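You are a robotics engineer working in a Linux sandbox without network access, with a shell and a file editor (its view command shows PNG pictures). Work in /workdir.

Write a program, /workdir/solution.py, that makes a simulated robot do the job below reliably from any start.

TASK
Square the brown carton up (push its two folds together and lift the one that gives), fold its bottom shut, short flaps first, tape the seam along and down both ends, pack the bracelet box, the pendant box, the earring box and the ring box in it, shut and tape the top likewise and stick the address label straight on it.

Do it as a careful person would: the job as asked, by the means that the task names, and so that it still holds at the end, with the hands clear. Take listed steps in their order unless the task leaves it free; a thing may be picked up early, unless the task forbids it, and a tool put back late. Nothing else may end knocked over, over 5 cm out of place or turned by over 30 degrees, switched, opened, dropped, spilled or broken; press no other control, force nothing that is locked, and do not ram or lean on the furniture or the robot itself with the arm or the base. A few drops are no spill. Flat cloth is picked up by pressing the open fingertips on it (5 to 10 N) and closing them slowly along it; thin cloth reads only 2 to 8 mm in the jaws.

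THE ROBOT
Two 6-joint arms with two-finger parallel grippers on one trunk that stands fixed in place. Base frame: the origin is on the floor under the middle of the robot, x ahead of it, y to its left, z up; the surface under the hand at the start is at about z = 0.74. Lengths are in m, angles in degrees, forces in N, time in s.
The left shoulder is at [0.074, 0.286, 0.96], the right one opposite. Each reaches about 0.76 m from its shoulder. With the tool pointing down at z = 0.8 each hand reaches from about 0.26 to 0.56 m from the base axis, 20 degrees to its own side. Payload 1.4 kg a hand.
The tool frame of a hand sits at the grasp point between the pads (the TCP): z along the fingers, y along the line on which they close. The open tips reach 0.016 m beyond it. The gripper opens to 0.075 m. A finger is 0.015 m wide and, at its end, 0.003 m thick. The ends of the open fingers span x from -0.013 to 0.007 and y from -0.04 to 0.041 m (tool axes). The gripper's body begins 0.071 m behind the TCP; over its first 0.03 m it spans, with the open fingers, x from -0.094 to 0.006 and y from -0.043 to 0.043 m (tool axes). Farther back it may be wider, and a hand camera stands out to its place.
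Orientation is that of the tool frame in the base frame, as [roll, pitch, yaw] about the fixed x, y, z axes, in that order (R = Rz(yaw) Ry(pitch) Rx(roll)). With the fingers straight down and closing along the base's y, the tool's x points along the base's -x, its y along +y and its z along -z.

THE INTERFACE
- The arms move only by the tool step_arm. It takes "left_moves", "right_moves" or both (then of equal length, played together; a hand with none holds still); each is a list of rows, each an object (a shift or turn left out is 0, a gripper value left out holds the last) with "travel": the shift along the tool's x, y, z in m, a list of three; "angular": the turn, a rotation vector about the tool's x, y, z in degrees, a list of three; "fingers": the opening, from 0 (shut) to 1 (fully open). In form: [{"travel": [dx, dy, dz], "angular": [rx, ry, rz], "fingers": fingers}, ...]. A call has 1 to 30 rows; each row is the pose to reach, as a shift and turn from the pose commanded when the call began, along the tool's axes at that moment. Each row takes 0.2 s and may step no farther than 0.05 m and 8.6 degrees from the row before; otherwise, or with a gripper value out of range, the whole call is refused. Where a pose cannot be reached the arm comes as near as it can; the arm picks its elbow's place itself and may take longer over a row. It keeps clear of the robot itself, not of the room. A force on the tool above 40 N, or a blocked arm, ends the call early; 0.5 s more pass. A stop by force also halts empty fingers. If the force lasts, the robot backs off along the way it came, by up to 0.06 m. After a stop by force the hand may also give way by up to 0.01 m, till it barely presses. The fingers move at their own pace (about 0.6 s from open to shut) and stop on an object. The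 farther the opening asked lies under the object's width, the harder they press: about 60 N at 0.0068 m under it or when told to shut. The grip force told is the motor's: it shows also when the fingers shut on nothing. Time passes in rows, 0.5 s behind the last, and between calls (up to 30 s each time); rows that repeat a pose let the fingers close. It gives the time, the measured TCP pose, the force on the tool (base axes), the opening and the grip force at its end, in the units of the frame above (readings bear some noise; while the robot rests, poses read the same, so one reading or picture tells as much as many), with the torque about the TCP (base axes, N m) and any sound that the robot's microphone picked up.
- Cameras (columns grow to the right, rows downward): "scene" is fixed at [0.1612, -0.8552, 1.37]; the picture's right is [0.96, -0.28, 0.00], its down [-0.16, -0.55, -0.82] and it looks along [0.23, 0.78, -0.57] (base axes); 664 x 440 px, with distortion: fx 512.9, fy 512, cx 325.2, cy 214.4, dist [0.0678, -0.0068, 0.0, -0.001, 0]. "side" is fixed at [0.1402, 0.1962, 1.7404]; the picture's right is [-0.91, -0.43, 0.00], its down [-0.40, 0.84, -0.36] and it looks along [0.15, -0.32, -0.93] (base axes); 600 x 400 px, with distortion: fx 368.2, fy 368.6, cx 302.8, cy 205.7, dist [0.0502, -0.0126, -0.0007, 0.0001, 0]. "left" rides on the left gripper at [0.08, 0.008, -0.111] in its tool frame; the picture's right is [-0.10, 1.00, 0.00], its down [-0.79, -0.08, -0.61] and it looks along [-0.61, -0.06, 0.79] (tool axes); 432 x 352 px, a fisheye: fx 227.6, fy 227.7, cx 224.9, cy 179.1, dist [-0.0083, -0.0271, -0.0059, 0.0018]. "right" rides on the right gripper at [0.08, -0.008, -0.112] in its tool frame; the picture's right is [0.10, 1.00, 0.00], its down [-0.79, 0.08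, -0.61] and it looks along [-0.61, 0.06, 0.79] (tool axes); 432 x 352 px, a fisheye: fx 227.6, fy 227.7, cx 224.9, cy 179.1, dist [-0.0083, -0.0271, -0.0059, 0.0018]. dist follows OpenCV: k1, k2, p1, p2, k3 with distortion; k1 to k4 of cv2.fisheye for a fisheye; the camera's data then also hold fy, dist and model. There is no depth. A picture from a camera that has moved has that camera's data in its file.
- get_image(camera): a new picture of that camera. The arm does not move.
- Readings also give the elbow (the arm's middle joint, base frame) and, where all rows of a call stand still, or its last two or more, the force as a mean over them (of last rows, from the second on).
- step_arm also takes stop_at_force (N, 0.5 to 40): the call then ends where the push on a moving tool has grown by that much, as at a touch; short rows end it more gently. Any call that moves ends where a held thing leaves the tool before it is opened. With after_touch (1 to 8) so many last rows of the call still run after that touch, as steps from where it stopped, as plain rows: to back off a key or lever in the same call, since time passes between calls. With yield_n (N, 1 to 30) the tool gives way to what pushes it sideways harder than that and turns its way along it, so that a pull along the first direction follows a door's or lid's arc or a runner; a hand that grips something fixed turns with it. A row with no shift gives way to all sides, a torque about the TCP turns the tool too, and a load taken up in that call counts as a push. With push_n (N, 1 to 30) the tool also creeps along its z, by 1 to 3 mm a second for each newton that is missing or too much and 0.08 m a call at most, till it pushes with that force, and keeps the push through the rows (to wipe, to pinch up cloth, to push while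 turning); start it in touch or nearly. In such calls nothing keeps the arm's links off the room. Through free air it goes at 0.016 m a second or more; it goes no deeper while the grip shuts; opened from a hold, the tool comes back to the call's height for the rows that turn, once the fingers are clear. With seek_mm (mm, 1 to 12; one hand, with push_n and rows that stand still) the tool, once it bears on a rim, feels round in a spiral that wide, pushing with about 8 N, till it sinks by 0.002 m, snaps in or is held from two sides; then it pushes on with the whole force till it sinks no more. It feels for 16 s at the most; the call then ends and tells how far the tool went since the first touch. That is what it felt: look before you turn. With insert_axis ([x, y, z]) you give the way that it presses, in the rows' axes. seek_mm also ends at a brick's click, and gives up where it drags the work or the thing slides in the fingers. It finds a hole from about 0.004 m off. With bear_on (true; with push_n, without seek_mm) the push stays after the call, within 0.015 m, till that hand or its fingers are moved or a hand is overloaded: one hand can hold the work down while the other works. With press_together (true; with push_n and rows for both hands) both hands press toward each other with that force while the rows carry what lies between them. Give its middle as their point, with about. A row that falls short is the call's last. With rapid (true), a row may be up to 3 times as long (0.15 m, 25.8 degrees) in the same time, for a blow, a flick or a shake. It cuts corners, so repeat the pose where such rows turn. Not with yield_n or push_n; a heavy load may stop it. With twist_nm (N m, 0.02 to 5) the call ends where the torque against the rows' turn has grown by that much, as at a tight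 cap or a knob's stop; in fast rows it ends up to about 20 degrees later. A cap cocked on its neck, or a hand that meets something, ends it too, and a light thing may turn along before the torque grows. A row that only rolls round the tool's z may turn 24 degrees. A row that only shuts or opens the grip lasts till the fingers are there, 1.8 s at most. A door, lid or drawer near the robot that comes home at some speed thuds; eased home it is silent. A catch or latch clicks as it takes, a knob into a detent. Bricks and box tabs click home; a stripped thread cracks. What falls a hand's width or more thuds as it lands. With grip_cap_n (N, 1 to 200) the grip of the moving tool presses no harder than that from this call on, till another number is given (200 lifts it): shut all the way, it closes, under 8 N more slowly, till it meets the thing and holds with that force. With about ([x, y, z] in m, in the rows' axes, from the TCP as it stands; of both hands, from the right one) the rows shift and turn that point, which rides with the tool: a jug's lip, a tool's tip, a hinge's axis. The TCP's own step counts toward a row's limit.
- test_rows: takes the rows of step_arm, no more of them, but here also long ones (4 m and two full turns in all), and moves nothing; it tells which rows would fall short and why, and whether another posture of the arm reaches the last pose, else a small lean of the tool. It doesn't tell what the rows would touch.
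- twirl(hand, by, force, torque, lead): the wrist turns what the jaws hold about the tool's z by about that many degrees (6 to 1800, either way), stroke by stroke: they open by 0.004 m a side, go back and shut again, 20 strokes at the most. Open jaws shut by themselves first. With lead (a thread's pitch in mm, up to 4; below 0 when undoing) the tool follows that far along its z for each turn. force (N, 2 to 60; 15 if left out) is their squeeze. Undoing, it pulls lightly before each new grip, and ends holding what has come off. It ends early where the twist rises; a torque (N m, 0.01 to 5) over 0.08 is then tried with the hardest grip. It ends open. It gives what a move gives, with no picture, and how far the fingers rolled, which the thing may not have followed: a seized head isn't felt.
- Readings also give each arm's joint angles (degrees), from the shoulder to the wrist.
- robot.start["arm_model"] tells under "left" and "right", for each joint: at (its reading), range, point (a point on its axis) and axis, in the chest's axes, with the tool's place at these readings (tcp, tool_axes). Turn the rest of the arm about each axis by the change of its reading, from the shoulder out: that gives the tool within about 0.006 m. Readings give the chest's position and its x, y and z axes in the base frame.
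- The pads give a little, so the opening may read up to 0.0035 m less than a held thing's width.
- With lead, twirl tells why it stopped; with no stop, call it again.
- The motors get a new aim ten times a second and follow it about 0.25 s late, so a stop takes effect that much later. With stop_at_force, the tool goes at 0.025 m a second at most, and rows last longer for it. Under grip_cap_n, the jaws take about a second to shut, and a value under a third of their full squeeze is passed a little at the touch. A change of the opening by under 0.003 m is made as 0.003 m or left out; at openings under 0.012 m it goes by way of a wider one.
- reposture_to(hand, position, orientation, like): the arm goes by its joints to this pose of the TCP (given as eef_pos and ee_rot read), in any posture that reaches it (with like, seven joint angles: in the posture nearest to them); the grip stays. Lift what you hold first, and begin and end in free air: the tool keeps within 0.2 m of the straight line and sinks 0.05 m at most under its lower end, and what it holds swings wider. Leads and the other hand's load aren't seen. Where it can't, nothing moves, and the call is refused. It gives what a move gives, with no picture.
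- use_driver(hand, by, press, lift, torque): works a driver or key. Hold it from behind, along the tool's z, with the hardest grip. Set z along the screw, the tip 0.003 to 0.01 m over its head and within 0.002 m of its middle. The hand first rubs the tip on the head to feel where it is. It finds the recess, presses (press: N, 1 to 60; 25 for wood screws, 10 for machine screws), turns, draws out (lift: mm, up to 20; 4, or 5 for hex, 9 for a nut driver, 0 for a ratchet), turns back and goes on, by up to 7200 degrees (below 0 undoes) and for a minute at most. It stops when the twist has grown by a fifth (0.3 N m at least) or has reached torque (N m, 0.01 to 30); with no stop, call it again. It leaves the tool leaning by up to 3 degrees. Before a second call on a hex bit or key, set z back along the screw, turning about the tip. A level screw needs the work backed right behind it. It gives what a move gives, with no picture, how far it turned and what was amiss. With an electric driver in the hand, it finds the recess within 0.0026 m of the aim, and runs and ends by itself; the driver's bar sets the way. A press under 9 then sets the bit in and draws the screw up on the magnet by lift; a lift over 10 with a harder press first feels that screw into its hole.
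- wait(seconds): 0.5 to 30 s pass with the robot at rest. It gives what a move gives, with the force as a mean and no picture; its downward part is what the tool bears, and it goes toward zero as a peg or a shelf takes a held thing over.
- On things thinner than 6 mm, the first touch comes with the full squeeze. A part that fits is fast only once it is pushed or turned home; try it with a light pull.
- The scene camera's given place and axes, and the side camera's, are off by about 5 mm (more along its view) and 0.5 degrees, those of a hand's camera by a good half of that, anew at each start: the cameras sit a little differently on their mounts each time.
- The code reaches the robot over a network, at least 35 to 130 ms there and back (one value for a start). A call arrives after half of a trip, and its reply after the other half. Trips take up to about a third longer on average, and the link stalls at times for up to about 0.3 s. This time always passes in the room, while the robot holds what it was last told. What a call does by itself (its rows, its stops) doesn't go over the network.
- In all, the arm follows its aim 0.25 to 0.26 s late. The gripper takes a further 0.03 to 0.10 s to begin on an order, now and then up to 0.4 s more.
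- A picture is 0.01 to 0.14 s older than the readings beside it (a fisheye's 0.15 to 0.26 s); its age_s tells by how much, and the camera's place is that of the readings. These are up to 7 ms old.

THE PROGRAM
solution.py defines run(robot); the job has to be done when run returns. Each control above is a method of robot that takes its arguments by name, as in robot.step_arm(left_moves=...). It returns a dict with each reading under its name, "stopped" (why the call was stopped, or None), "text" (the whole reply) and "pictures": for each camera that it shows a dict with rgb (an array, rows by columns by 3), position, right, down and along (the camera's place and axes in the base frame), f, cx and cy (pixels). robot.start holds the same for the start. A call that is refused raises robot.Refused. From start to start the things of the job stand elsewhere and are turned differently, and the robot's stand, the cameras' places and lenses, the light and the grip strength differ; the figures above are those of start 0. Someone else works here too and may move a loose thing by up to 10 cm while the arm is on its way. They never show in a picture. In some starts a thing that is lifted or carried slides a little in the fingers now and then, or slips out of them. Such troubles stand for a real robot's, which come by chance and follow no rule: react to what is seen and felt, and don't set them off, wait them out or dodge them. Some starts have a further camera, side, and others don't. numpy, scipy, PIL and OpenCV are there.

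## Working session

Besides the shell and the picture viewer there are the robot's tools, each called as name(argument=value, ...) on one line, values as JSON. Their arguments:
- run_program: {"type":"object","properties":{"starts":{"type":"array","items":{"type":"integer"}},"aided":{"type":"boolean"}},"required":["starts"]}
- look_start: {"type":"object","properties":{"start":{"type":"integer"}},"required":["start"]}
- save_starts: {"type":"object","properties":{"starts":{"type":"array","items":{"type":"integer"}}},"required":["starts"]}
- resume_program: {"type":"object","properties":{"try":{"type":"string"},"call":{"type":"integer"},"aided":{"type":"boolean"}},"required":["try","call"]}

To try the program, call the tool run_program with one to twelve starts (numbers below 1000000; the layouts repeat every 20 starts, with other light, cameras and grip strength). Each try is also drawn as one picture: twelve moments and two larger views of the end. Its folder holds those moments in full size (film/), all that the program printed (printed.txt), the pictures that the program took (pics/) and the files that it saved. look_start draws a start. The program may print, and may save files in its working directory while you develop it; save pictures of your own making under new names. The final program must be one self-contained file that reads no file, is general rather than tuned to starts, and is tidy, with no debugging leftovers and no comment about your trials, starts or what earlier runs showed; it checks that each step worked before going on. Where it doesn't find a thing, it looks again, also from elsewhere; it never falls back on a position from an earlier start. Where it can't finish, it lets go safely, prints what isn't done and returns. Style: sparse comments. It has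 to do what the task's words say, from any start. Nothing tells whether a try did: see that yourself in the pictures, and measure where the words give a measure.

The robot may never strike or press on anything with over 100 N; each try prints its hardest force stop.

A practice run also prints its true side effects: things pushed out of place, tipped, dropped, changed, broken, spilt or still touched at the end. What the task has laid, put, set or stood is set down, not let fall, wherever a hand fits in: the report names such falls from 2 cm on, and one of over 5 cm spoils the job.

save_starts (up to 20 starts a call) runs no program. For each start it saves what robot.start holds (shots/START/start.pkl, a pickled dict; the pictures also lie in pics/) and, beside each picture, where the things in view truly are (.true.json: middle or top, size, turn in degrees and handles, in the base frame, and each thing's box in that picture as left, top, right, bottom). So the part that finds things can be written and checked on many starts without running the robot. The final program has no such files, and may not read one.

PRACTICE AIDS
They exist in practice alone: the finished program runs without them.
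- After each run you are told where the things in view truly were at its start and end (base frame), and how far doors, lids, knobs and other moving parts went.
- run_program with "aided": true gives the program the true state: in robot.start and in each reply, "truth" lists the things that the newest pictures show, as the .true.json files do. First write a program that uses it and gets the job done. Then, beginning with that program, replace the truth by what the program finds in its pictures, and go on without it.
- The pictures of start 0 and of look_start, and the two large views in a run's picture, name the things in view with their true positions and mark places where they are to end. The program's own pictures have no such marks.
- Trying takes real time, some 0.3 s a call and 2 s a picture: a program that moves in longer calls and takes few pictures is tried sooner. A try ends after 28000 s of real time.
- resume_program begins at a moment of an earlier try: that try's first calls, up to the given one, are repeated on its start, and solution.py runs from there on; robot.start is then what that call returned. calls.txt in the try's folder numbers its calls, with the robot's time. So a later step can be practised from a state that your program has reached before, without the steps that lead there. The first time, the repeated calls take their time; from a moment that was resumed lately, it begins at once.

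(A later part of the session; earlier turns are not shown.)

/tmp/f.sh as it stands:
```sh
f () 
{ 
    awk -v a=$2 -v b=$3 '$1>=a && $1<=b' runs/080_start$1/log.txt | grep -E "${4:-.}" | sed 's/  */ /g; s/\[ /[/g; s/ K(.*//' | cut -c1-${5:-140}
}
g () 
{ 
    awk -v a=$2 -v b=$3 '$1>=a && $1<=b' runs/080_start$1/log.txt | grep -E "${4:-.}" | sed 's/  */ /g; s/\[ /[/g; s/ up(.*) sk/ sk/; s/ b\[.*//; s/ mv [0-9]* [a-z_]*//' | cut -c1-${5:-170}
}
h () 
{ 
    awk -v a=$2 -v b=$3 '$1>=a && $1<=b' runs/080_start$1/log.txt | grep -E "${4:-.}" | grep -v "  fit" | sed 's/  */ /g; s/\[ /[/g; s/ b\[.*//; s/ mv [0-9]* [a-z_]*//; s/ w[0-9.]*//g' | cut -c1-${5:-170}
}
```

```bash
cd /workdir; sed -i 's/080/081/g' /tmp/f.sh; cat /tmp/f.sh; source /tmp/f.sh; echo ---48; f 48 900 1090 . | cut -c1-200 | grep -v ' mv ' | head -70; cat src/labelling.py
```

```text
f () 
{ 
    awk -v a=$2 -v b=$3 '$1>=a && $1<=b' runs/081_start$1/log.txt | grep -E "${4:-.}" | sed 's/  */ /g; s/\[ /[/g; s/ K(.*//' | cut -c1-${5:-140}
}
g () 
{ 
    awk -v a=$2 -v b=$3 '$1>=a && $1<=b' runs/081_start$1/log.txt | grep -E "${4:-.}" | sed 's/  */ /g; s/\[ /[/g; s/ up(.*) sk/ sk/; s/ b\[.*//; s/ mv [0-9]* [a-z_]*//' | cut -c1-${5:-170}
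}
h () 
{ 
    awk -v a=$2 -v b=$3 '$1>=a && $1<=b' runs/081_start$1/log.txt | grep -E "${4:-.}" | grep -v "  fit" | sed 's/  */ /g; s/\[ /[/g; s/ b\[.*//; s/ mv [0-9]* [a-z_]*//; s/ w[0-9.]*//g' | cut -c1-${5:-170}
}
---48
924 fit leleririsc earr Bo(331,189) -10 s0.93 c0.60 d1.3 ERR(2,-2) -0.1 z0.754 tilt0
924 fit leleririsc earr Bo(331,189) -10 s0.93 c0.60 d1.3 ERR(2,-2) -0.1 z0.754 tilt0
924 fit leleririsc earr Bo(329,195) -100 s0.43 c0.42 d1.4 ERR(5,-7) 89.7 z0.754 tilt0
924 fit leleririsc earr Bo(331,189) -10 s0.92 c0.60 d1.3 ERR(2,-2) -0.1 z0.754 tilt0
924 see take earr Bo(331,189) -10 s0.93 c0.60 d1.3 ERR(2,-2) -0.1 z0.754 tilt0
937 fit scle earr Bo(342,167) -60 s0.36 c0.03 d12.5 ERR(-5,15) -0.4 z0.823 tilt1
937 grip put (0,0,0) [0. 0. 0.]
943 fit scle earr Bo(336,175) -59 s0.65 c0.27 d1.2 ERR(-0,4) -0.1 z0.754 tilt0
943 fit scsileri earr Bo(336,175) -59 s0.64 c0.20 d1.2 ERR(-0,4) -0.5 z0.754 tilt0
943 fit scsileri earr Bo(336,175) -59 s0.64 c0.20 d1.2 ERR(-0,4) -0.5 z0.754 tilt0
943 fit scsileri earr Bo(336,175) -59 s0.64 c0.20 d1.2 ERR(-0,4) -0.5 z0.754 tilt0
943 fit scsileri earr Bo(327,177) -58 s0.48 c0.21 d1.3 ERR(9,2) -0.7 z0.754 tilt0
943 fit scsileri earr Bo(334,195) -60 s0.42 c0.22 d1.3 ERR(1,-15) 0.5 z0.754 tilt0
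943 fit scsileri earr Bo(274,285) 1 s0.71 c0.51 d4.7 ERR(62,-106) -59.9 z0.754 tilt0
943 fit scsileri earr Bo(266,292) -89 s0.76 c0.49 d4.8 ERR(69,-112) 30.3 z0.754 tilt0
943 fit scsileri earr Bo(273,285) -179 s0.70 c0.52 d4.7 ERR(62,-106) -60.0 z0.754 tilt0
943 fit scsileri earr Bo(274,285) 1 s0.71 c0.51 d4.7 ERR(62,-106) -59.9 z0.754 tilt0
943 fit scsileri earr Bo(266,292) -89 s0.76 c0.49 d4.8 ERR(69,-112) 30.3 z0.754 tilt0
943 fit scsileri earr Bo(273,285) -179 s0.70 c0.52 d4.7 ERR(62,-106) -60.0 z0.754 tilt0
943 fit scsileri earr Bo(275,273) 1 s0.56 c0.51 d4.7 ERR(60,-93) -59.7 z0.754 tilt0
943 fit scsileri earr Bo(300,292) -88 s0.41 c0.46 d30.0 ERR(36,-112) 29.3 z0.754 tilt0
943 fit scsileri earr Bo(300,273) -179 s0.60 c0.57 d30.0 ERR(35,-93) -59.8 z0.754 tilt0
943 fit scsileri earr Bo(300,284) -88 s0.41 c0.52 d30.0 ERR(36,-105) 29.4 z0.754 tilt0
943 fit scsileri earr Bo(300,284) -89 s0.41 c0.52 d30.0 ERR(36,-105) 29.9 z0.754 tilt0
943 fit scsileri earr Bo(310,272) 1 s0.48 c0.60 d30.0 ERR(26,-93) -59.6 z0.754 tilt0
943 see relay earr Bo(266,292) -89 s0.76 c0.49 d4.8 ERR(69,-112) 30.3 z0.754 tilt0
943 BAD relay earr Bo(266,292) -89 s0.76 c0.49 d4.8 ERR(69,-112) 30.3 z0.754 tilt0
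950 fit scle earr Bo(272,289) -91 s0.28 c0.12 d6.4 ERR(64,-110) 32.2 z0.754 tilt0
950 fit scsileri earr Bo(269,289) -91 s0.22 c0.10 d4.3 ERR(67,-109) 32.1 z0.754 tilt0
950 fit scsileri earr Bo(269,289) -91 s0.22 c0.10 d4.3 ERR(67,-109) 32.1 z0.754 tilt0
950 fit scsileri earr Bo(334,177) -59 s0.95 c0.56 d1.1 ERR(1,2) 0.4 z0.754 tilt0
950 fit scsileri earr Bo(325,179) -150 s0.63 c0.47 d1.1 ERR(11,1) -89.5 z0.754 tilt0
950 fit scsileri earr Bo(334,177) -59 s0.95 c0.56 d1.1 ERR(1,2) 0.4 z0.754 tilt0
950 see take earr Bo(334,177) -59 s0.95 c0.56 d1.1 ERR(1,2) 0.4 z0.754 tilt0
956 fit scle earr Bo(336,175) -59 s0.71 c0.27 d1.2 ERR(-0,5) -0.0 z0.754 tilt0
956 fit scsileri earr Bo(336,175) -59 s0.64 c0.20 d1.2 ERR(-1,5) -0.1 z0.754 tilt0
956 fit scsileri earr Bo(336,175) -59 s0.64 c0.20 d1.2 ERR(-1,5) -0.1 z0.754 tilt0
956 fit scsileri earr Bo(275,284) 1 s0.71 c0.50 d4.7 ERR(61,-105) -59.8 z0.754 tilt0
956 fit scsileri earr Bo(268,291) -89 s0.76 c0.45 d4.8 ERR(68,-112) 30.4 z0.754 tilt0
956 fit scsileri earr Bo(320,285) 1 s0.47 c0.49 d30.0 ERR(16,-106) -59.5 z0.754 tilt0
956 see take earr Bo(268,291) -89 s0.76 c0.45 d4.8 ERR(68,-112) 30.4 z0.754 tilt0
956 BAD take earr Bo(268,291) -89 s0.76 c0.45 d4.8 ERR(68,-112) 30.4 z0.754 tilt0
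962 fit scle earr Bo(270,289) -89 s0.21 c0.09 d6.5 ERR(66,-109) 30.1 z0.754 tilt0
962 fit scsileri earr Bo(265,288) -89 s0.20 c0.10 d4.3 ERR(71,-109) 29.8 z0.754 tilt0
962 fit scsileri earr Bo(265,288) -89 s0.20 c0.10 d4.3 ERR(71,-109) 29.8 z0.754 tilt0
962 fit scsileri earr Bo(333,177) -60 s0.96 c0.56 d1.1 ERR(2,3) 0.5 z0.754 tilt0
962 fit scsileri earr Bo(324,179) -150 s0.63 c0.47 d1.1 ERR(12,1) -89.5 z0.754 tilt0
962 fit scsileri earr Bo(333,177) -59 s0.95 c0.56 d1.1 ERR(2,3) 0.4 z0.754 tilt0
962 see take earr Bo(333,177) -60 s0.96 c0.56 d1.1 ERR(2,3) 0.5 z0.754 tilt0
967 fit scle earr Bo(336,175) -59 s0.67 c0.26 d1.2 ERR(-1,5) -0.1 z0.754 tilt0
967 fit scsileri earr Bo(337,175) -59 s0.61 c0.20 d1.2 ERR(-1,5) -0.1 z0.754 tilt0
967 fit scsileri earr Bo(337,175) -59 s0.61 c0.20 d1.2 ERR(-1,5) -0.1 z0.754 tilt0
967 fit scsileri earr Bo(330,285) 0 s0.44 c0.42 d30.0 ERR(6,-105) -59.3 z0.754 tilt0
967 fit scsileri earr Bo(274,284) 1 s0.71 c0.50 d4.8 ERR(62,-105) -59.9 z0.754 tilt0
967 fit scsileri earr Bo(267,291) -89 s0.75 c0.42 d4.8 ERR(68,-111) 30.2 z0.754 tilt0
967 see take earr Bo(274,284) 1 s0.71 c0.50 d4.8 ERR(62,-105) -59.9 z0.754 tilt0
967 BAD take earr Bo(274,284) 1 s0.71 c0.50 d4.8 ERR(62,-105) -59.9 z0.754 tilt0
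967 PRINT pack: the earring box does not stay where it was seen
982 fit scsi earr Bo(272,279) -0 s0.48 c0.35 d5.9 ERR(63,-99) -59.0 z0.754 tilt0
982 fit scsileri earr Bo(267,293) -0 s0.44 c0.32 d2.7 ERR(69,-114) -58.6 z0.754 tilt0
982 fit scsileri earr Bo(267,293) -0 s0.44 c0.32 d2.7 ERR(69,-114) -58.6 z0.754 tilt0
982 fit scsileri earr Bo(267,293) -0 s0.44 c0.32 d2.7 ERR(69,-114) -58.6 z0.754 tilt0
982 fit scsileri earr Bo(261,293) 0 s0.36 c0.36 d2.6 ERR(75,-113) -59.3 z0.754 tilt0
982 fit scsileri earr Bo(256,296) -0 s0.33 c0.34 d2.6 ERR(79,-116) -58.9 z0.754 tilt0
982 fit scsileri earr Bo(336,179) -59 s0.97 c0.66 d2.8 ERR(-0,1) 0.3 z0.754 tilt0
982 fit scsileri earr Bo(336,181) 11 s0.42 c0.48 d3.0 ERR(-1,-1) -69.6 z0.754 tilt0
982 fit scsileri earr Bo(334,179) 48 s0.39 c0.47 d3.0 ERR(1,1) 72.8 z0.754 tilt0
982 fit scsileri earr Bo(336,179) -59 s0.97 c0.66 d2.8 ERR(-0,1) 0.3 z0.754 tilt0
982 fit scsileri earr Bo(336,181) 11 s0.42 c0.48 d3.0 ERR(-1,-1) -69.6 z0.754 tilt0
982 fit scsileri earr Bo(334,179) 48 s0.39 c0.47 d3.0 ERR(1,1) 72.8 z0.754 tilt0
def pinch(pitch, aside, side):
    """Tool pose, seen from the label's face, with one finger over and one under its free end."""
    return fingertip(np.eye(4), (-0.035, 0, 0), turn(Z, aside) @ turn(Y, pitch) @ X, side * turn(Z, aside) @ Y)


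def label_place(carton):
    """Lengthwise in the middle of the far long flap."""
    return carton.mouth @ frame(p=(0, 0.037, 0.002))


def peel(room):
    arms, styles = room.arms, [(aside, side) for aside in (-15, 0, -30, 15, 30, -45) for side in (1, -1)]
    way = [(-0.05, 0, 0.02), (0, 0, 0), (0, 0, 0.015), (0, 0, 0.04), (-0.01, 0, 0.07), (-0.03, 0, 0.1)]
    chosen = []

    def plan(label):
        room.things['feeder'] = Feeder('feeder', label.T)
        face, goal = label.T @ frame(p=label.height * Z), label_place(room.things['carton'])
        poses = np.array([[face @ shifted(pinch(15, *s), d) for d in way] for s in styles])
        laying = np.array([[goal @ shifted(pinch(30, *s), d) for d in ((0, 0, 0.09), (0, 0, 0.006), (-0.07, 0, 0.06))] for s in styles])
        gaps = np.minimum(room.ease('left', poses, 0.03, room.solids('label')).min(1), 0.008)
        gaps = np.minimum(gaps, room.ease('left', laying, 0.012, room.solids('label', 'carton')).min(1))
        chosen[:] = choose(styles, gaps, 'take the label')
        return dict(left=poses[styles.index(tuple(chosen))])

    room.see('label')
    _, paths = room.approach('label', plan, 0.03)
    path = paths['left']
    arms.go(left=path[1], speed=0.04, hold=1)
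    arms.settle('left')
    arms.grip('left', 0)
    for T in path[2:]:
        arms.go(left=T, speed=0.04, hold=1)
    ahead = at(arms.pose('left') @ inv(pinch(25, *chosen)), block((-0.01, 0.005, 0.02), (-0.015, 0, 0.015), (0,)))
    require(tint_at(room.pictures('left'), 'label', ahead) > 0.25, 'the label has not come off')
    room.attach('left', Label(np.eye(4), 0.001), pinch(30, *chosen))


def stick(room):
    """Lays the label on the carton, holds it with the right hand while the left lets go, and dabs it down."""
    arms, grip = room.arms, room.held['left'][1]
    carton, _ = room.approach('carton', lambda c: dict(left=[shifted(label_place(c) @ grip, 0.09 * Z)]), None)
    place = label_place(carton)
    dab = lambda x, z: fingertip(place, (x, 0, z), (-0.3, 0.5, -1), (0.6, -1, 0))
    for z in (0.05, 0.03, 0.015, 0.006):
        arms.go(left=shifted(place @ grip, z * Z), speed=0.03, hold=1)
        if z > 0.04:
            arms.settle('left')
    room.travel('right', dab(0.03, 0.05), 0.0)
    arms.settle('right')
    arms.go(right=dab(0.03, 0.002), speed=0.04, hold=1)
    arms.press(right=8)
    arms.grip('left', 0.012)
    room.detach('left')
    room.things['label'] = Label(carton.T @ inv(carton.mouth) @ place @ frame(p=-0.002 * Z), carton.height + 0.003)
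    arms.go(left=place @ shifted(grip, vec(-0.04, 0, 0.012)), speed=0.03, hold=1)
    arms.go(left=place @ shifted(grip, vec(-0.07, 0, 0.06)), speed=0.08)
    room.park(['left'])
    for x in (0.005, -0.02, -0.04, None):
        arms.press(right=0)
        arms.go(right=shifted(arms.told('right'), 0.025 * Z), speed=0.06, hold=1)
        if x is not None:
            arms.go(right=[dab(x, 0.02), dab(x, 0.002)], speed=0.04, hold=1)
            arms.press(right=8)
    room.park()


def put_label(room):
    if 'left' not in room.held and room.things['label'].height == FEEDER:
        peel(room)
    if 'left' in room.held:
        stick(room)
    carton = room.see('carton')
    label = fit(room.things['label'], room.pictures(every=True), [])
    there = inv(carton.T) @ label.T
    require(label.colour > 0.3 and np.abs(there[:2, 3]).max() < 0.06, 'the label is not on the carton')
    require(abs(wrap(yaw_of(there), 180)) < 10, 'the label is not straight')
```

```bash
cd /workdir; source /tmp/f.sh; echo ---50; f 50 1340 1400 . | cut -c1-170 | head -50; for s in 40 44 46 53 55 57 47 49 58; do echo $s; grep -E ' mv [0-9]+ peel' runs/081_start$s/log.txt | cut -c1-90 | tail -5; done
```

```text
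---50
1344 mv 826 return_gun r(387,-675,137) lag(-2,-6,10) 1.2d F[-7,11,-6] w21.8 
1346 mv 827 return_gun r(392,-671,55) lag(3,-2,9) 1.2d F[-1,0,0] w21.8
1347 mv 828 return_gun r(392,-671,53) lag(4,-2,7) 1.2d F[-6,7,-2] w21.8
1348 mv 829 return_gun r(388,-667,44) lag(-0,2,-2) 0.6d F[-8,11,-3] w21.8
1349 mv 830 return_gun r(391,-672,47) lag(3,-3,1) 0.7d F[-1,1,-6] w21.8
1350 mv 831 return_gun r(393,-673,33) lag(4,-4,6) 1.0d F[-1,0,0] w21.8
1352 mv 832 return_gun r(392,-672,30) lag(4,-3,3) 0.6d F[-3,2,6] w21.8
1352 mv 833 return_gun r(387,-671,20) lag(-1,-2,-7) 1.2d F[4,-6,-1] w59.8
1354 mv 834 return_gun r(360,-675,103) lag(-2,2,-10) 1.3d F[1,0,-3] w59.8
1362 mv 836 tape r(335,-404,425) lag(-3,3,3) 0.7d F[1,-1,5] w59.8
1362 fit sc cart St(404,-166) -41 [92, 92, 90, 90, 90] s0.93 c0.76 d8.1 ERR(-4,-4) 0.4
1362 fit scleri cart St(402,-170) -40 [91, 90, 90, 89, 90] s0.91 c0.88 d2.8 ERR(-2,-1) -0.1
1362 see tape cart St(402,-170) -40 [91, 90, 90, 89, 90] s0.91 c0.88 d2.8 ERR(-2,-1) -0.1
1362 == put_label call 839 cpu 44
1362 fit sc labe La(513,12) -2 s0.84 c0.59 d11.7 ERR(-0,1) -2.3 z0.815 tilt0
1362 fit scleri labe La(511,8) -3 s0.92 c0.67 d3.7 ERR(1,5) -0.8 z0.815 tilt0
1362 see peel labe La(511,8) -3 s0.92 c0.67 d3.7 ERR(1,5) -0.8 z0.815 tilt0
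1368 mv 840 peel l(410,26,93) lag(-6,2,-6) 1.3d F[2,-1,5] w30.0
1369 mv 841 peel l(422,20,107) lag(6,-4,8) 1.9d F[-1,1,-3] w30.0
1370 mv 842 peel l(413,26,95) lag(-3,2,-5) 1.1d F[2,0,-8] w30.0
1372 mv 843 peel l(419,22,102) lag(3,-3,3) 0.9d F[-1,0,-4] w30.0
1372 fit scle labe La(510,13) -3 s0.91 c0.81 d3.4 ERR(2,-0) -0.7 z0.815 tilt0
1372 fit scleri labe La(514,13) -3 s0.83 c0.89 d2.7 ERR(-1,0) -1.0 z0.815 tilt0
1372 see peel labe La(514,13) -3 s0.83 c0.89 d2.7 ERR(-1,0) -1.0 z0.815 tilt0
1374 mv 847 peel l(468,24,84) lag(0,-2,5) 1.6d F[-5,0,5] w30.0
1375 mv 848 peel l(468,30,72) lag(-0,4,-7) 1.7d F[2,2,3] w30.0
1376 mv 849 peel l(470,24,79) lag(2,-2,0) 0.3d F[-1,2,-4] w30.0
1378 mv 850 peel l(470,24,83) lag(2,-2,4) 1.2d F[6,-1,-6] w1.6
1379 mv 851 peel l(466,25,95) lag(-2,-1,1) 0.3d F[4,0,-6] w0.3
1381 mv 852 peel l(467,24,119) lag(-2,-1,-1) 0.5d F[5,-1,-6] w0.3
1382 mv 853 peel l(460,27,150) lag(2,1,0) 0.7d F[5,-2,-5] w0.3
1384 mv 854 peel l(440,29,180) lag(2,2,0) 0.7d F[7,-1,-5] w0.3
1384 PRINT put_label: the label has not come off
1386 mv 857 back_off l(437,28,179) lag(-1,0,-0) 0.5d F[7,-1,-6] w0.3
1387 mv 858 back_off l(440,28,181) lag(2,1,1) 0.5d F[-1,2,-6] w20.4
1390 mv 859 back_off l(437,27,294) lag(-1,-1,5) 1.0d F[0,1,-5] w20.4
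1392 mv 861 back_off r(340,-407,418) lag(2,-0,-4) 0.8d F[-2,5,-7] w59.8
1393 mv 862 back_off r(336,-406,423) lag(-2,1,1) 0.3d F[0,1,-6] w74.8
1394 mv 863 back_off r(339,-408,421) lag(2,-0,-1) 0.3d F[-1,2,-6] w74.8
1398 mv 865 recover l(284,332,262) lag(2,-1,2) 1.1d F[1,-2,-5] w20.4
1398 fit sc labe La(514,13) -3 s0.00 c0.05 d45.9 ERR(-245,331) 83.0 z0.947 tilt100
1398 fit scleri labe La(522,-20) 7 s0.04 c0.08 d12.3 ERR(-235,356) 55.1 z0.945 tilt96
1398 fit scleri labe La(522,-20) 7 s0.04 c0.08 d12.3 ERR(-235,356) 55.1 z0.945 tilt96
1398 fit scleri labe La(632,-2) -84 s0.28 c0.30 d6.6 ERR(-345,339) -33.9 z0.945 tilt96
1398 fit scleri labe La(617,9) 81 s0.31 c0.37 d7.1 ERR(-329,327) -18.8 z0.945 tilt96
1398 fit scleri labe La(623,-35) -31 s0.31 c0.36 d8.0 ERR(-336,371) -86.9 z0.945 tilt96
40
1272   mv 827 peel l(453,121,84) lag(1,-0,5) 1.7d F[-3,0,-5] w0.2 K(398,-172,50) yaw-41 up
1273   mv 828 peel l(449,124,93) lag(-3,2,-1) 0.8d F[2,-2,-7] w0.2 K(398,-172,50) yaw-41 u
1274   mv 829 peel l(449,126,117) lag(-2,4,-2) 0.7d F[3,-2,-8] w0.2 K(398,-172,50) yaw-41 
1276   mv 830 peel l(440,122,149) lag(-1,2,-0) 0.4d F[5,-1,-6] w0.2 K(398,-172,50) yaw-41 
1278   mv 831 peel l(421,118,179) lag(-1,1,-0) 0.3d F[4,-3,-6] w0.2 K(398,-172,50) yaw-41 
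44
1629   mv 1048 peel l(479,12,86) lag(2,-2,7) 1.1d F[-1,3,-4] w0.3 K(402,-174,50) yaw-41 up
1630   mv 1049 peel l(475,15,94) lag(-1,1,-0) 0.3d F[4,-1,-8] w0.3 K(402,-174,50) yaw-41 u
1632   mv 1050 peel l(475,13,118) lag(-1,-1,-1) 0.4d F[4,-1,-6] w0.3 K(402,-174,50) yaw-41
1633   mv 1051 peel l(468,15,151) lag(2,2,2) 0.5d F[5,-1,-6] w0.3 K(402,-174,50) yaw-41 up
1635   mv 1052 peel l(448,10,180) lag(1,0,1) 0.3d F[5,-2,-5] w0.3 K(402,-174,50) yaw-41 up
46
1617   mv 1025 peel l(547,185,84) lag(2,-2,5) 2.1d F[3,-1,5] w0.3 K(430,-156,50) yaw-41 up
1619   mv 1026 peel l(545,187,94) lag(-0,0,0) 0.3d F[3,-1,-8] w0.3 K(430,-156,50) yaw-41 u
1620   mv 1027 peel l(546,188,117) lag(1,1,-2) 0.5d F[4,0,-7] w0.3 K(430,-156,50) yaw-41 u
1622   mv 1028 peel l(535,186,148) lag(0,-0,-1) 0.3d F[5,0,-6] w0.3 K(430,-156,50) yaw-41 
1624   mv 1029 peel l(516,189,179) lag(1,2,0) 0.9d F[5,1,-6] w0.3 K(430,-156,50) yaw-41 up
53
1355   mv 866 peel l(396,126,84) lag(-1,3,5) 2.4d F[-4,4,4] w0.3 K(402,-175,50) yaw-41 up(
1356   mv 867 peel l(396,126,91) lag(-1,3,-3) 0.8d F[2,-4,-6] w0.3 K(402,-175,50) yaw-41 u
1358   mv 868 peel l(398,124,117) lag(1,1,-2) 0.1d F[0,1,-4] w0.3 K(402,-175,50) yaw-41 up
1360   mv 869 peel l(385,128,144) lag(-2,5,-5) 1.1d F[4,-2,-4] w0.3 K(402,-175,50) yaw-41 
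1361   mv 870 peel l(368,124,178) lag(1,1,-1) 0.2d F[2,1,-5] w0.3 K(402,-175,50) yaw-41 up
55
1353   mv 872 peel l(432,213,82) lag(-1,-2,3) 1.2d F[-2,0,6] w0.0 K(399,-167,50) yaw-40 up
1354   mv 873 peel l(429,214,95) lag(-4,-1,1) 0.3d F[1,-1,-6] w0.0 K(399,-167,50) yaw-40 u
1356   mv 874 peel l(430,215,118) lag(-3,-1,-1) 0.4d F[2,1,-6] w0.0 K(399,-167,50) yaw-40 
1357   mv 875 peel l(421,219,150) lag(-3,-0,1) 0.5d F[4,-2,-6] w0.0 K(399,-167,50) yaw-40 
1359   mv 876 peel l(402,225,180) lag(-2,-1,1) 0.8d F[5,-1,-5] w0.0 K(399,-167,50) yaw-40 
57
1275   mv 808 peel l(590,101,83) lag(0,-2,4) 1.9d F[5,-2,-5] w0.3 K(426,-173,50) yaw-41 up
1276   mv 809 peel l(589,102,91) lag(-1,-1,-3) 0.2d F[5,-2,-6] w0.3 K(426,-173,50) yaw-41 
1278   mv 810 peel l(590,102,115) lag(-1,-1,-4) 0.2d F[7,-3,-6] w0.3 K(426,-173,50) yaw-41
1280   mv 811 peel l(581,104,145) lag(0,1,-4) 0.3d F[6,-2,-6] w0.3 K(426,-173,50) yaw-41 u
1281   mv 812 peel l(561,103,176) lag(1,1,-3) 0.3d F[6,-3,-5] w0.3 K(426,-173,50) yaw-41 u
47
1642   mv 1099 peel l(442,59,83) lag(2,-3,4) 1.6d F[2,-1,3] w0.0 K(398,-166,50) yaw-41 up(
1643   mv 1100 peel l(440,63,98) lag(1,-0,4) 0.5d F[3,-2,-6] w0.0 K(398,-166,50) yaw-41 up
1645   mv 1101 peel l(440,64,120) lag(-0,2,1) 0.6d F[4,-2,-6] w0.0 K(398,-166,50) yaw-41 u
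1647   mv 1102 peel l(430,64,150) lag(0,1,1) 0.8d F[4,-3,-6] w0.0 K(398,-166,50) yaw-41 up
1648   mv 1103 peel l(411,65,181) lag(1,2,2) 0.7d F[4,-3,-5] w0.0 K(398,-166,50) yaw-41 up
49
1635   mv 1073 peel l(417,189,84) lag(3,-2,4) 1.1d F[-1,0,-5] w0.1 K(397,-177,50) yaw-40 u
1636   mv 1074 peel l(412,194,95) lag(-2,3,0) 0.2d F[3,-1,-6] w0.1 K(397,-177,50) yaw-40 u
1638   mv 1075 peel l(412,193,118) lag(-2,2,-1) 0.1d F[3,-1,-5] w0.1 K(397,-177,50) yaw-40
1639   mv 1076 peel l(403,192,147) lag(-1,2,-2) 0.4d F[4,-1,-6] w0.1 K(397,-177,50) yaw-40
1641   mv 1077 peel l(384,190,178) lag(-0,0,-1) 0.6d F[6,-2,-4] w0.1 K(397,-177,50) yaw-40
58
1431   mv 870 peel l(452,217,86) lag(-1,1,7) 2.0d F[-3,4,-4] w0.3 K(405,-163,50) yaw-42 up
1432   mv 871 peel l(449,216,92) lag(-3,0,-2) 0.6d F[2,-2,-7] w0.3 K(405,-163,50) yaw-42 u
1434   mv 872 peel l(449,217,119) lag(-3,1,-0) 0.3d F[2,-2,-7] w0.3 K(405,-163,50) yaw-42 
1435   mv 873 peel l(440,218,148) lag(-2,2,-1) 0.5d F[6,-1,-7] w0.3 K(405,-163,50) yaw-42 
1437   mv 874 peel l(422,219,179) lag(-0,2,-0) 0.5d F[7,-1,-6] w0.3 K(405,-163,50) yaw-42 
```

```bash
cd /workdir; for d in runs/081_*; do echo $d $(stat -c %y $d/log.txt | cut -c12-19) $(stat -c %y $d/film.png | cut -c12-19); done; ls runs/081_start50/pics | grep -E '^0?85[3-7]'; ls runs/081_start50/pics | tail -3; source /tmp/f.sh; f 48 1015 1046 ' see|PRINT|==| mv|TIGHT' | head -40; cat src/seeing.py
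```

```text
runs/081_start40 20:52:38 00:00:00
runs/081_start41 20:56:59 00:00:00
runs/081_start44 21:00:12 00:00:00
runs/081_start46 21:02:15 00:00:00
runs/081_start47 21:04:17 00:00:00
runs/081_start48 20:43:28 00:00:00
runs/081_start49 21:03:52 00:00:00
runs/081_start50 20:58:04 00:00:00
runs/081_start53 20:54:53 00:00:00
runs/081_start55 20:53:50 00:00:00
runs/081_start57 20:53:07 00:00:00
runs/081_start58 20:55:19 00:00:00
996_right.png
998_right.json
998_right.png
1015 mv 658 stow r(389,-184,92) lag(0,-2,0) 0.4d F[-1,0,-3] w60.0
1018 mv 659 stow r(408,-175,232) lag(2,-1,0) 0.4d F[0,-1,-4] w60.0
1018 == pack ring box call 661 cpu 48
1018 see pack ring Bo(296,78) -168 s0.90 c0.74 d3.6 ERR(5,-4) 0.8 z0.759 tilt0
1023 mv 664 take r(361,-403,431) lag(-1,1,9) 1.5d F[0,2,-4] w60.0
1026 mv 665 take l(293,77,120) lag(-3,-1,-2) 0.3d F[1,0,4] w75.2
1026 mv 666 take l(298,79,122) lag(2,1,0) 0.5d F[-8,4,-1] w75.2
1026 see take ring Bo(298,70) 104 s0.73 c0.51 d1.3 ERR(3,3) -1.1 z0.759 tilt0
1032 mv 671 take l(299,70,122) lag(1,-0,-0) 0.6d F[2,0,4] w75.2
1032 see take ring Bo(299,75) 14 s0.81 c0.51 d1.3 ERR(2,-1) -1.2 z0.759 tilt0
1037 mv 676 take l(299,77,120) lag(0,2,-2) 1.0d F[-1,-1,4] w75.2
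1038 mv 677 take l(299,73,124) lag(0,-2,2) 0.9d F[4,-5,0] w75.2
1038 see take ring Bo(298,72) -77 s0.79 c0.51 d1.3 ERR(2,2) -0.4 z0.759 tilt0
1043 mv 682 take l(301,73,121) lag(2,1,-1) 0.5d F[0,1,3] w75.2
1044 mv 683 take l(296,73,121) lag(-2,1,-1) 0.7d F[-5,8,-2] w75.2
1044 see take ring Bo(300,73) -166 s0.81 c0.49 d1.3 ERR(1,0) -1.1 z0.759 tilt0
1044 PRINT pack: the ring box does not stay where it was seen
1046 mv 688 back_off l(299,71,123) lag(1,-1,1) 0.4d F[-4,8,-1] w75.2
GRID = np.stack(np.meshgrid(np.arange(0.1, 0.78, 0.01), np.arange(-0.76, 0.48, 0.01), TABLE, indexing='ij'), -1)[:, :, 0]


def pixels(image, px):
    """Nearest pixels; those outside the picture count as hidden."""
    u, v = (np.clip(np.round(px[..., i]), 0, image.shape[1 - i] - 1).astype(int) for i in (0, 1))
    return image[v, u]


def colours(view, hidden, table):
    """Redness, blueness and lightness of each pixel against the table's, and the table's colour in this picture."""
    r, g, b = np.log(cv2.GaussianBlur(view.rgb.astype(np.float32), (0, 0), 0.7) + 8).transpose(2, 0, 1)
    image = np.dstack([r - g, b - g, g])
    image[hidden] = image[[0, -1]] = image[:, [0, -1]] = np.nan
    seen = pixels(image, view.project(GRID[18:50, 24:102].reshape(-1, 3)))
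    for _ in range(4):
        alike = seen[np.hypot(*(seen - table)[:, :2].T) < 0.09]
        if len(alike) > 60:
            table = np.median(alike, axis=0)
    return image - table.astype(np.float32), table


def tint(view, name):
    """How much (0 to 1) each pixel has the colour of the named thing; NaN where the robot is in the way."""
    if name not in view.tints:
        view.tints[name] = np.clip(TINTS[name](*view.colours.transpose(2, 0, 1)), 0, 1).astype(np.float32)
    return view.tints[name]


def tint_at(views, name, pts):
    """The mean tint, over views and the last axis of some points; hidden ones count for little."""
    values = np.concatenate([pixels(tint(view, name), view.project(pts)) for view in views], -1)
    return np.nansum(values, -1) / (np.isfinite(values).sum(-1) + 0.2 * pts.shape[-2])


def hits(eye, pts, solids):
    """Whether the rays from eye through some points meet any of some blocks."""
    met = np.zeros(pts.shape[:-1], bool)
    for T, half in solids:
        origin, ray = at(T, eye), (pts - eye) @ T[:3, :3].T + 1e-12
        a, b = (-half - origin) / ray, (half - origin) / ray
        met |= np.minimum(a, b).max(-1).clip(0) < np.maximum(a, b).min(-1)
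    return met


class Outline:
    """Points along the edges of a thing's blocks."""

    def __init__(self, thing, inset=0.0):
        parts, rows = thing.shape(*thing.settings), []
        step = np.clip(np.ptp(thing.corners(), axis=0).max() / 25, 0.004, 0.01)
        for i, (_, size) in enumerate(parts):
            for axis in np.flatnonzero(size > step):
                ticks, n = [(-0.5, 0.5)] * 3, int(size[axis] / step)
                ticks[axis] = (np.arange(n) + 0.5) / n - 0.5
                rows += [(i, axis, *p) for p in block(*ticks) * np.maximum(size - 2 * inset, 0)]
        rows = np.array(rows)
        self.owner, self.axis, self.local = rows[:, 0].astype(int), rows[:, 1].astype(int), rows[:, 2:]

    def placed(self, thing):
        """The points, their edges' directions and the blocks, for the thing as it lies."""
        parts = [(thing.T @ P, size) for P, size in thing.shape(*thing.settings)]
        poses = np.array([P for P, _ in parts])
        pts = carried(poses[self.owner], self.local[:, None])[:, 0]
        return pts, poses[self.owner, :3, self.axis], [solid(P, *size) for P, size in parts]


def inside_points(thing):
    pts = Outline(thing, 0.007).placed(thing.moved(np.eye(4)))[0]
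    pts = pts[np.unique(np.round(pts / (0.012, 0.012, 0.06)), axis=0, return_index=True)[1]]
    return pts[np.random.default_rng(0).permutation(len(pts))[:40]]


def contour(view, pts, dirs, solids, others):
    """Which edge points lie on the silhouette, clear of other things, and their outward normals in the picture."""
    eye = view.T[:3, 3]
    aside = np.cross(pts - eye, dirs)
    aside /= np.linalg.norm(aside, axis=1, keepdims=True) + 1e-12
    inside = hits(eye, pts + aside * vec(-0.006, -0.0008, 0.0008, 0.006)[:, None, None], solids).astype(int)
    outward = vec(1, 1, -1, -1) @ inside / 2
    keep = np.flatnonzero(np.abs(outward) == 1)
    keep = keep[~hits(eye, pts[keep], [(T, half + 0.004) for T, half in others])]
    px = view.project(pts[keep])
    along = view.project(pts[keep] + 0.001 * dirs[keep]) - px
    normals = along[:, ::-1] * (-1, 1) / (np.linalg.norm(along, axis=1, keepdims=True) + 1e-12)
    out = view.project(pts[keep] + 0.001 * (outward[:, None] * aside)[keep]) - px
    return keep, normals * np.sign((normals * out).sum(1, keepdims=True))


def fit(thing, views, others, pivot=None):
    """The thing shifted and turned in the xy plane of pivot, and set, so that its silhouettes match the pictures.

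    It is given the share of its edges that were found, how much of its colour shows, and a doubt (m) about its place."""
    pivot = thing.T if pivot is None else pivot
    outline, spread = Outline(thing), vec(0.03, 0.03, 20, *thing.spread)
    n = len(spread)

    def varied(x):
        d = x[:n] * spread
        return thing.moved(pivot @ frame(turn(Z, d[2]), (d[0], d[1], 0)) @ inv(pivot) @ thing.T, thing.settings + d[3:])

    x = np.zeros(n + 2 * len(views))
    for reach in (0.022, 0.014, 0.008, 0.005, 0.004):
        pts, dirs, solids = outline.placed(varied(x))
        nudged = np.array([outline.placed(varied(x + 0.02 * e))[0] for e in np.eye(n, len(x))])
        rows = [np.zeros((0, len(x) + 3))]
        for j, view in enumerate(views):
            keep, normals = contour(view, pts, dirs, solids, others)
            image, px = tint(view, thing.name), view.project(pts[keep])
            shown = np.isfinite([pixels(image, px + s * normals) for s in (-4, 0, 4)]).all(0)
            if shown.sum() < 6:
                continue
            keep, normals, px = keep[shown], normals[shown], px[shown]
            scale = view.f[0] / np.median(np.linalg.norm(pts[keep] - view.T[:3, 3], axis=1))
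            slack, own = view.doubt * np.hypot(0.001 * scale, 0.003 * view.f[0]), slice(n + 2 * j, n + 2 * j + 2)
            J = np.zeros((len(keep), len(x)))
            J[:, :n], J[:, own] = ((view.project(nudged[:, keep]) - px) * normals).sum(-1).T / 0.02, slack * normals
            px = px + slack * x[own]
            found, strength = find_edges(image, px, normals, max(3, round(reach * scale)))
            noise = max(0.8, 0.001 * scale)
            weight = (strength > 0.18) * min(1, 30 / len(keep))
            rows.append(np.column_stack([J / noise, ((found - px) * normals).sum(1) / noise, weight, strength > 0.18]))
        rows = np.vstack(rows)
        J, (miss, weight, strong), step = rows[:, :-3], rows[:, -3:].T, np.zeros(len(x))
        for width in np.geomspace(500 * reach, max(1.2, 120 * reach), 5):
            weighted = J.T * weight / (1 + ((miss - J @ step) / width) ** 2)
            information = weighted @ J + np.eye(len(x))
            step = np.linalg.solve(information, weighted @ miss - x)
        x = x + step
    found = varied(x)
    found.share = strong @ (np.abs(miss - J @ step) < 2) / (len(miss) + 6) - 0.01 * np.mean(x ** 2)
    found.colour = tint_at(views, thing.name, at(found.T, inside_points(found)))
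    lever = np.ptp(thing.corners(), axis=0).max() / 2
    found.doubt = np.sqrt(np.diag(np.linalg.inv(information))[:3] @ (spread[:3] * (1, 1, np.radians(lever))) ** 2)
    return found


def hunt(thing, views, spots, count=3):
    """The likeliest few poses of a thing, of those at some spots, by its colour there and round it."""
    inner = inside_points(thing)
    low, high = thing.corners().min(0) - 0.014, thing.corners().max(0) + 0.014
    outer = block(*np.linspace(low[:2], high[:2], 5).T, (low[2] + 0.014,))
    outer = outer[((outer[:, :2] == low[:2]) | (outer[:, :2] == high[:2])).any(1)]
    core = tint_at(views, thing.name, spots[:, None] + block((-0.013, 0.013), (-0.013, 0.013), (inner[:, 2].mean(),)))
    spots = spots[core >= 0.6 * core.max()]
    spots = spots[::1 + len(spots) // 500]
    poses = np.array([[frame(turn(Z, yaw_of(thing.T) + a)) for a in thing.turns]] * len(spots))
    poses[..., :3, 3] = spots[:, None]
    poses = poses.reshape(-1, 4, 4)
    scores = tint_at(views, thing.name, carried(poses, inner)) - 0.8 * tint_at(views, thing.name, carried(poses, outer))
    likely = []
    for _ in range(count):
        T = poses[scores.argmax()]
        likely.append(thing.moved(T))
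        near = np.linalg.norm(poses[:, :3, 3] - T[:3, 3], axis=1) < 0.035
        scores[near & (np.abs(poses[:, :3, 0] @ T[:3, 0]) > 0.85)] = -1
    return likely
```

```bash
cd /workdir; cat off.py; cat src/vision.py
```

```text
import pickle, sys, time, os, glob, json
os.environ['OMP_NUM_THREADS']=os.environ['OPENBLAS_NUM_THREADS']='1'
import faulthandler; faulthandler.dump_traceback_later(560, exit=True)
for _p in open('/workdir/PARTS').read().split(): exec(compile(open(f'/workdir/src/{_p}.py').read(),f'/workdir/src/{_p}.py','exec'))
np.set_printoptions(precision=3,suppress=True,linewidth=200)
from PIL import Image
def rundir(r): return glob.glob(f'/workdir/runs/{r}*')[0]
def unpack_thing(p):
    t = object.__new__(globals()[p[0]]); t.__dict__.update(p[1]); return t
def room_at(run,call):
    a, r, things, held, start, calls, M, truth, step = pickle.load(open(f'{rundir(run)}/ck_{call}.pkl','rb'))
    class R0: Refused=KeyError
    R0.start=start; room=Bench(Arms(R0)); room.arms.__dict__.update(a); [room.arms.kin[h].move(b) for h, b in a.get('bases', {}).items()]; room.__dict__.update(r)
    room.things = {t.name: t for t in map(unpack_thing, things)}; room.held = {h: (unpack_thing(t), g) for h, (t, g) in held.items()}
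    return room
def cks(run): return sorted(int(f.split('ck_')[1][:-4]) for f in glob.glob(rundir(run)+'/ck_*.pkl'))
def fits(run):
    f=open(rundir(run)+'/fits.pkl','rb'); out=[]
    for _ in range(100000):
        try: t,w,g,views,others,pivot,found,err,truth,M=pickle.load(f)
        except EOFError: break
        out.append(dict(t=t,w=w,guess=unpack_thing(g),views=views,others=others,pivot=pivot,found=unpack_thing(found),err=err,truth=truth,M=M))
    return out
@lru_cache
def picmap(run):
    calls=[int(l.split()[0]) for l in open(rundir(run)+'/calls.txt') if l.strip().endswith('get_image')]
    files=sorted((f for f in glob.glob(rundir(run)+'/pics/*.png') if not os.path.basename(f).startswith('000_')),key=lambda f:int(os.path.basename(f).split('_')[0]))
    return dict(zip(calls[::-1],files[::-1]))
def view_of(run,d,room=None):
    v=object.__new__(View); v.__dict__.update(d); v.tints={}
    v.rgb=np.array(Image.open(picmap(run)[d['call']]).convert('RGB'))
    assert d['name'] in picmap(run)[d['call']]
    return room.develop(v) if room else v
def overlay(v,things,cols=((0,255,0),(255,0,255),(0,255,255))):
    im=v.rgb.copy()
    for t,c in zip(things,cols):
        pts,dirs,sol=Outline(t).placed(t)
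        for p in v.project(pts): cv2.circle(im,(int(round(p[0])),int(round(p[1]))),0,c,-1)
    return im
def tile(ims,cols=3,h=352,name='a'):
    ims=[cv2.resize(i,(int(i.shape[1]*h/i.shape[0]),h),interpolation=cv2.INTER_AREA) for i in ims]; rows=[np.hstack(ims[k:k+cols]) for k in range(0,len(ims),cols)]
    W=max(r.shape[1] for r in rows); Image.fromarray(np.vstack([np.pad(r,((0,0),(0,W-r.shape[1]),(0,0))) for r in rows])).save(f'/workdir/v/{name}.png')
def bilinear(image, px):
    m = px.astype(np.float32)
    return cv2.remap(image, m[..., 0], m[..., 1], cv2.INTER_LINEAR, borderMode=cv2.BORDER_CONSTANT, borderValue=np.nan)


def nudge(T, d):
    """T shifted by d[:3] (m) and turned by d[3:] (degrees) about its own origin."""
    return frame(Rot.from_rotvec(d[3:], degrees=True).as_matrix() @ T[:3, :3], T[:3, 3] + d[:3])


def hand_shape(opening):
    """Convex pieces of a hand in its tool frame."""
    pieces = [block((-0.094, 0.007), (-0.045, 0.045), (-0.1, -0.071)),
              block((-0.075, -0.014), (-0.03, 0.03), (-0.21, -0.1)),
              block((0.068, 0.103), (-0.02, 0.02), (-0.142, -0.105)),
              block((-0.015, 0.07), (-0.012, 0.012), (-0.145, -0.125))]
    for side in (-1, 1):
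        y = lambda thick: side * (opening / 2 + vec(0, thick))
        pieces.append(np.vstack([block((-0.006, 0.007), y(0.003), (0.016,)), block((-0.056, 0.007), y(0.028), (-0.05,))]))
        pieces.append(block((-0.094, 0.007), side * (opening / 2 + vec(-0.015, 0.028)), (-0.072, -0.05)))
    return pieces


def silhouette(view, pieces, grow=0):
    mask = np.zeros(view.rgb.shape[:2], np.uint8)
    for piece in pieces:
        s = np.linspace(0, 1, 5)[:, None, None, None]
        pts = (s * piece[:, None] + (1 - s) * piece[None]).reshape(-1, 3)
        local = at(inv(view.T), pts)
        pts = pts[local[:, 2] > 0.25 * np.linalg.norm(local, axis=1)]
        if len(pts) > 2:
            cv2.fillConvexPoly(mask, cv2.convexHull(np.round(view.project(pts)).astype(np.int32)), 1)
    return cv2.dilate(mask, np.ones((2 * grow + 1,) * 2, np.uint8)) > 0


def robot_mask(arms, view):
    """Pixels that the robot hides, or that lie outside a fisheye's circle."""
    pieces = []
    for hand, (q, opening) in view.hands.items():
        kin = arms.kin[hand]
        if hand == view.name:
            shape = hand_shape(opening)
            pieces += [at(view.T @ inv(arms.mount[hand]), p) for p in shape[:2] + shape[4:]]
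            continue
        pieces += [at(kin.forward(q), p) for p in hand_shape(opening)]
        joints = kin.joint_places(q)
        cube = block(*[(-0.042, 0.042)] * 3)
        pieces += [np.vstack([a + cube, b + cube]) for a, b in zip(joints, joints[1:])]
    mask = silhouette(view, pieces, 4)
    if view.fisheye:
        v, u = np.indices(mask.shape)
        mask |= np.hypot((u - view.c[0]) / view.f[0], (v - view.c[1]) / view.f[1]) > 0.97
    return mask


def brownness(arms, view):
    rgb = cv2.GaussianBlur(view.rgb.astype(np.float32), (0, 0), 0.6)
    image = rgb[..., 0] - rgb[..., 2]
    image[robot_mask(arms, view)] = np.nan
    return image


def samples(segments, step=0.006):
    pts, dirs = [], []
    for p, q in np.asarray(segments, float):
        n = max(1, int(np.linalg.norm(q - p) / step))
        pts.append(p + np.outer((np.arange(n) + 0.5) / n, q - p))
        dirs.append(np.tile(unit(q - p), (n, 1)))
    return np.vstack(pts), np.vstack(dirs)


def find_edges(image, px, normals, reach):
    """Where the image falls most steeply along each normal, and by how much."""
    s = np.arange(-reach - 1, reach + 1.01, 0.5)
    profile = bilinear(image, px[:, None] + normals[:, None] * s[None, :, None])
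    fall = np.nan_to_num(profile[:, :-4] - profile[:, 4:])
    k, i = np.clip((fall * (1 - 0.3 * (s[2:-2] / reach) ** 2)).argmax(1), 1, fall.shape[1] - 2), np.arange(len(px))
    a, b, c = fall[i, k - 1], fall[i, k], fall[i, k + 1]
    shift = s[k + 2] + 0.25 * np.clip((a - c) / np.minimum(a - 2 * b + c, -1e-6), -2, 2)
    return px + normals * shift[:, None], b * (a != 0) * (c != 0)


def locate_camera(view, image, pts, dirs, reaches=(30, 20, 12, 7, 4, 3)):
    """Corrects a camera's pose from a known anticlockwise outline; returns it, its information and the share found."""
    d, scale = np.zeros(6), vec(0.02, 0.02, 0.02, 5, 5, 5)
    for reach in reaches:
        px = view.project(pts, nudge(view.T, d))
        t = view.project(pts + 0.001 * dirs, nudge(view.T, d)) - px
        normals = np.column_stack([-t[:, 1], t[:, 0]]) / np.linalg.norm(t, axis=1, keepdims=True)
        found, strength = find_edges(image, px, normals, reach)
        ok = strength > max(3, 0.3 * np.percentile(strength, 80))
        miss = lambda d: np.r_[((view.project(pts[ok], nudge(view.T, d)) - found[ok]) * normals[ok]).sum(1), 0.5 * d / scale]
        fit = least_squares(miss, d, loss='soft_l1' if reach > 7 else 'cauchy', f_scale=max(reach / 8, 0.5),
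                            x_scale=scale, max_nfev=15)
        d = fit.x
    return nudge(view.T, d), fit.jac.T @ fit.jac, np.sum(np.abs(fit.fun[:-6]) < 1) / len(pts)


def flat_outline():
    corners = [(-0.0975, -0.119), (0.2385, -0.119), (0.2385, -0.05), (0.2415, -0.046), (0.2415, 0.046), (0.2385, 0.05),
               (0.2385, 0.119), (-0.0975, 0.119), (-0.0975, 0.05), (-0.1005, 0.044), (-0.1005, -0.044), (-0.0975, -0.05)]
    segments = [((*p, 0), (*q, 0)) for p, q in zip(corners, corners[1:] + corners[:1]) if np.hypot(*np.subtract(p, q)) > 0.02]
    pts, dirs = samples(segments)
    pts[:, 2] = np.interp(pts[:, 0], (-0.1, 0.04), (0.0065, 0.0115))
    return pts, dirs


def calibrate(arms, sightings, flat):
    """Joint offsets, camera places and the flat carton's pose that best explain the cameras' poses relative to it."""
    names = list(HANDS) + list(arms.fixed)
    spread = np.r_[0.05, 0.05, 10, [0.7, 0.7, 0.7, 3, 3, 3] * 2, [0.002] * 3 + [0.3] * 3, [0.002] * 3 + [0.3] * 3,
                   ([0.005] * 3 + [0.5] * 3) * len(arms.fixed), [0.003] * 6]
    weights = []
    for name, q, _, information in sightings:
        noise = np.linalg.inv(information) * 2 + np.diag(vec(0.001, 0.001, 0.001, 0.1, 0.1, 0.1) ** 2)
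        if name in HANDS:
            T, J = arms.kin[name].jacobian(q)
            J[:3] += np.cross(J[3:].T, T[:3, :3] @ arms.mount[name][:3, 3]).T
            J[:3] *= np.pi / 180
            noise += J @ np.diag(vec(0.1, 0.15, 0.15, 0.3, 0.3, 0.5) ** 2) @ J.T
        weights.append(np.linalg.cholesky(np.linalg.inv(noise)).T)

    def unpack(x):
        x = x * spread
        cameras = {n: nudge(arms.given[n], x[15 + 6 * i:21 + 6 * i]) for i, n in enumerate(names)}
        # The fingertips lie nearer to their readings than the wrist's offsets alone would put them.
        bases = dict(left=x[-6:-3] + (0.0041 * x[6], -0.0022 * x[7], 0), right=x[-3:] + (0.0041 * x[12], 0.0022 * x[13], 0))
        return on_table(*(x[:3] + (*flat[:2, 3], yaw_of(flat)))), dict(left=x[3:9], right=x[9:15]), bases, cameras

    def miss(x):
        carton, offset, bases, cameras = unpack(x)
        errors = []
        for (name, q, seen, _), W in zip(sightings, weights):
            T = cameras[name]
            if name in HANDS:
                T = shifted(arms.kin[name].forward(q + offset[name]), bases[name] - arms.kin[name].base) @ T
            errors.append(W @ twist(T, carton @ seen))
        return np.r_[np.concatenate(errors), x]

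    rough = least_squares(miss, np.zeros(len(spread)), loss='soft_l1', f_scale=2.0, max_nfev=6)
    fit = least_squares(miss, rough.x, loss='cauchy', f_scale=3.0, max_nfev=20)
    flat, offset, bases, cameras = unpack(fit.x)
    for hand in HANDS:
        arms.adjust(hand, offset[hand], bases[hand], cameras[hand])
    arms.fixed = {c: cameras[c] for c in arms.fixed}
    return flat
```

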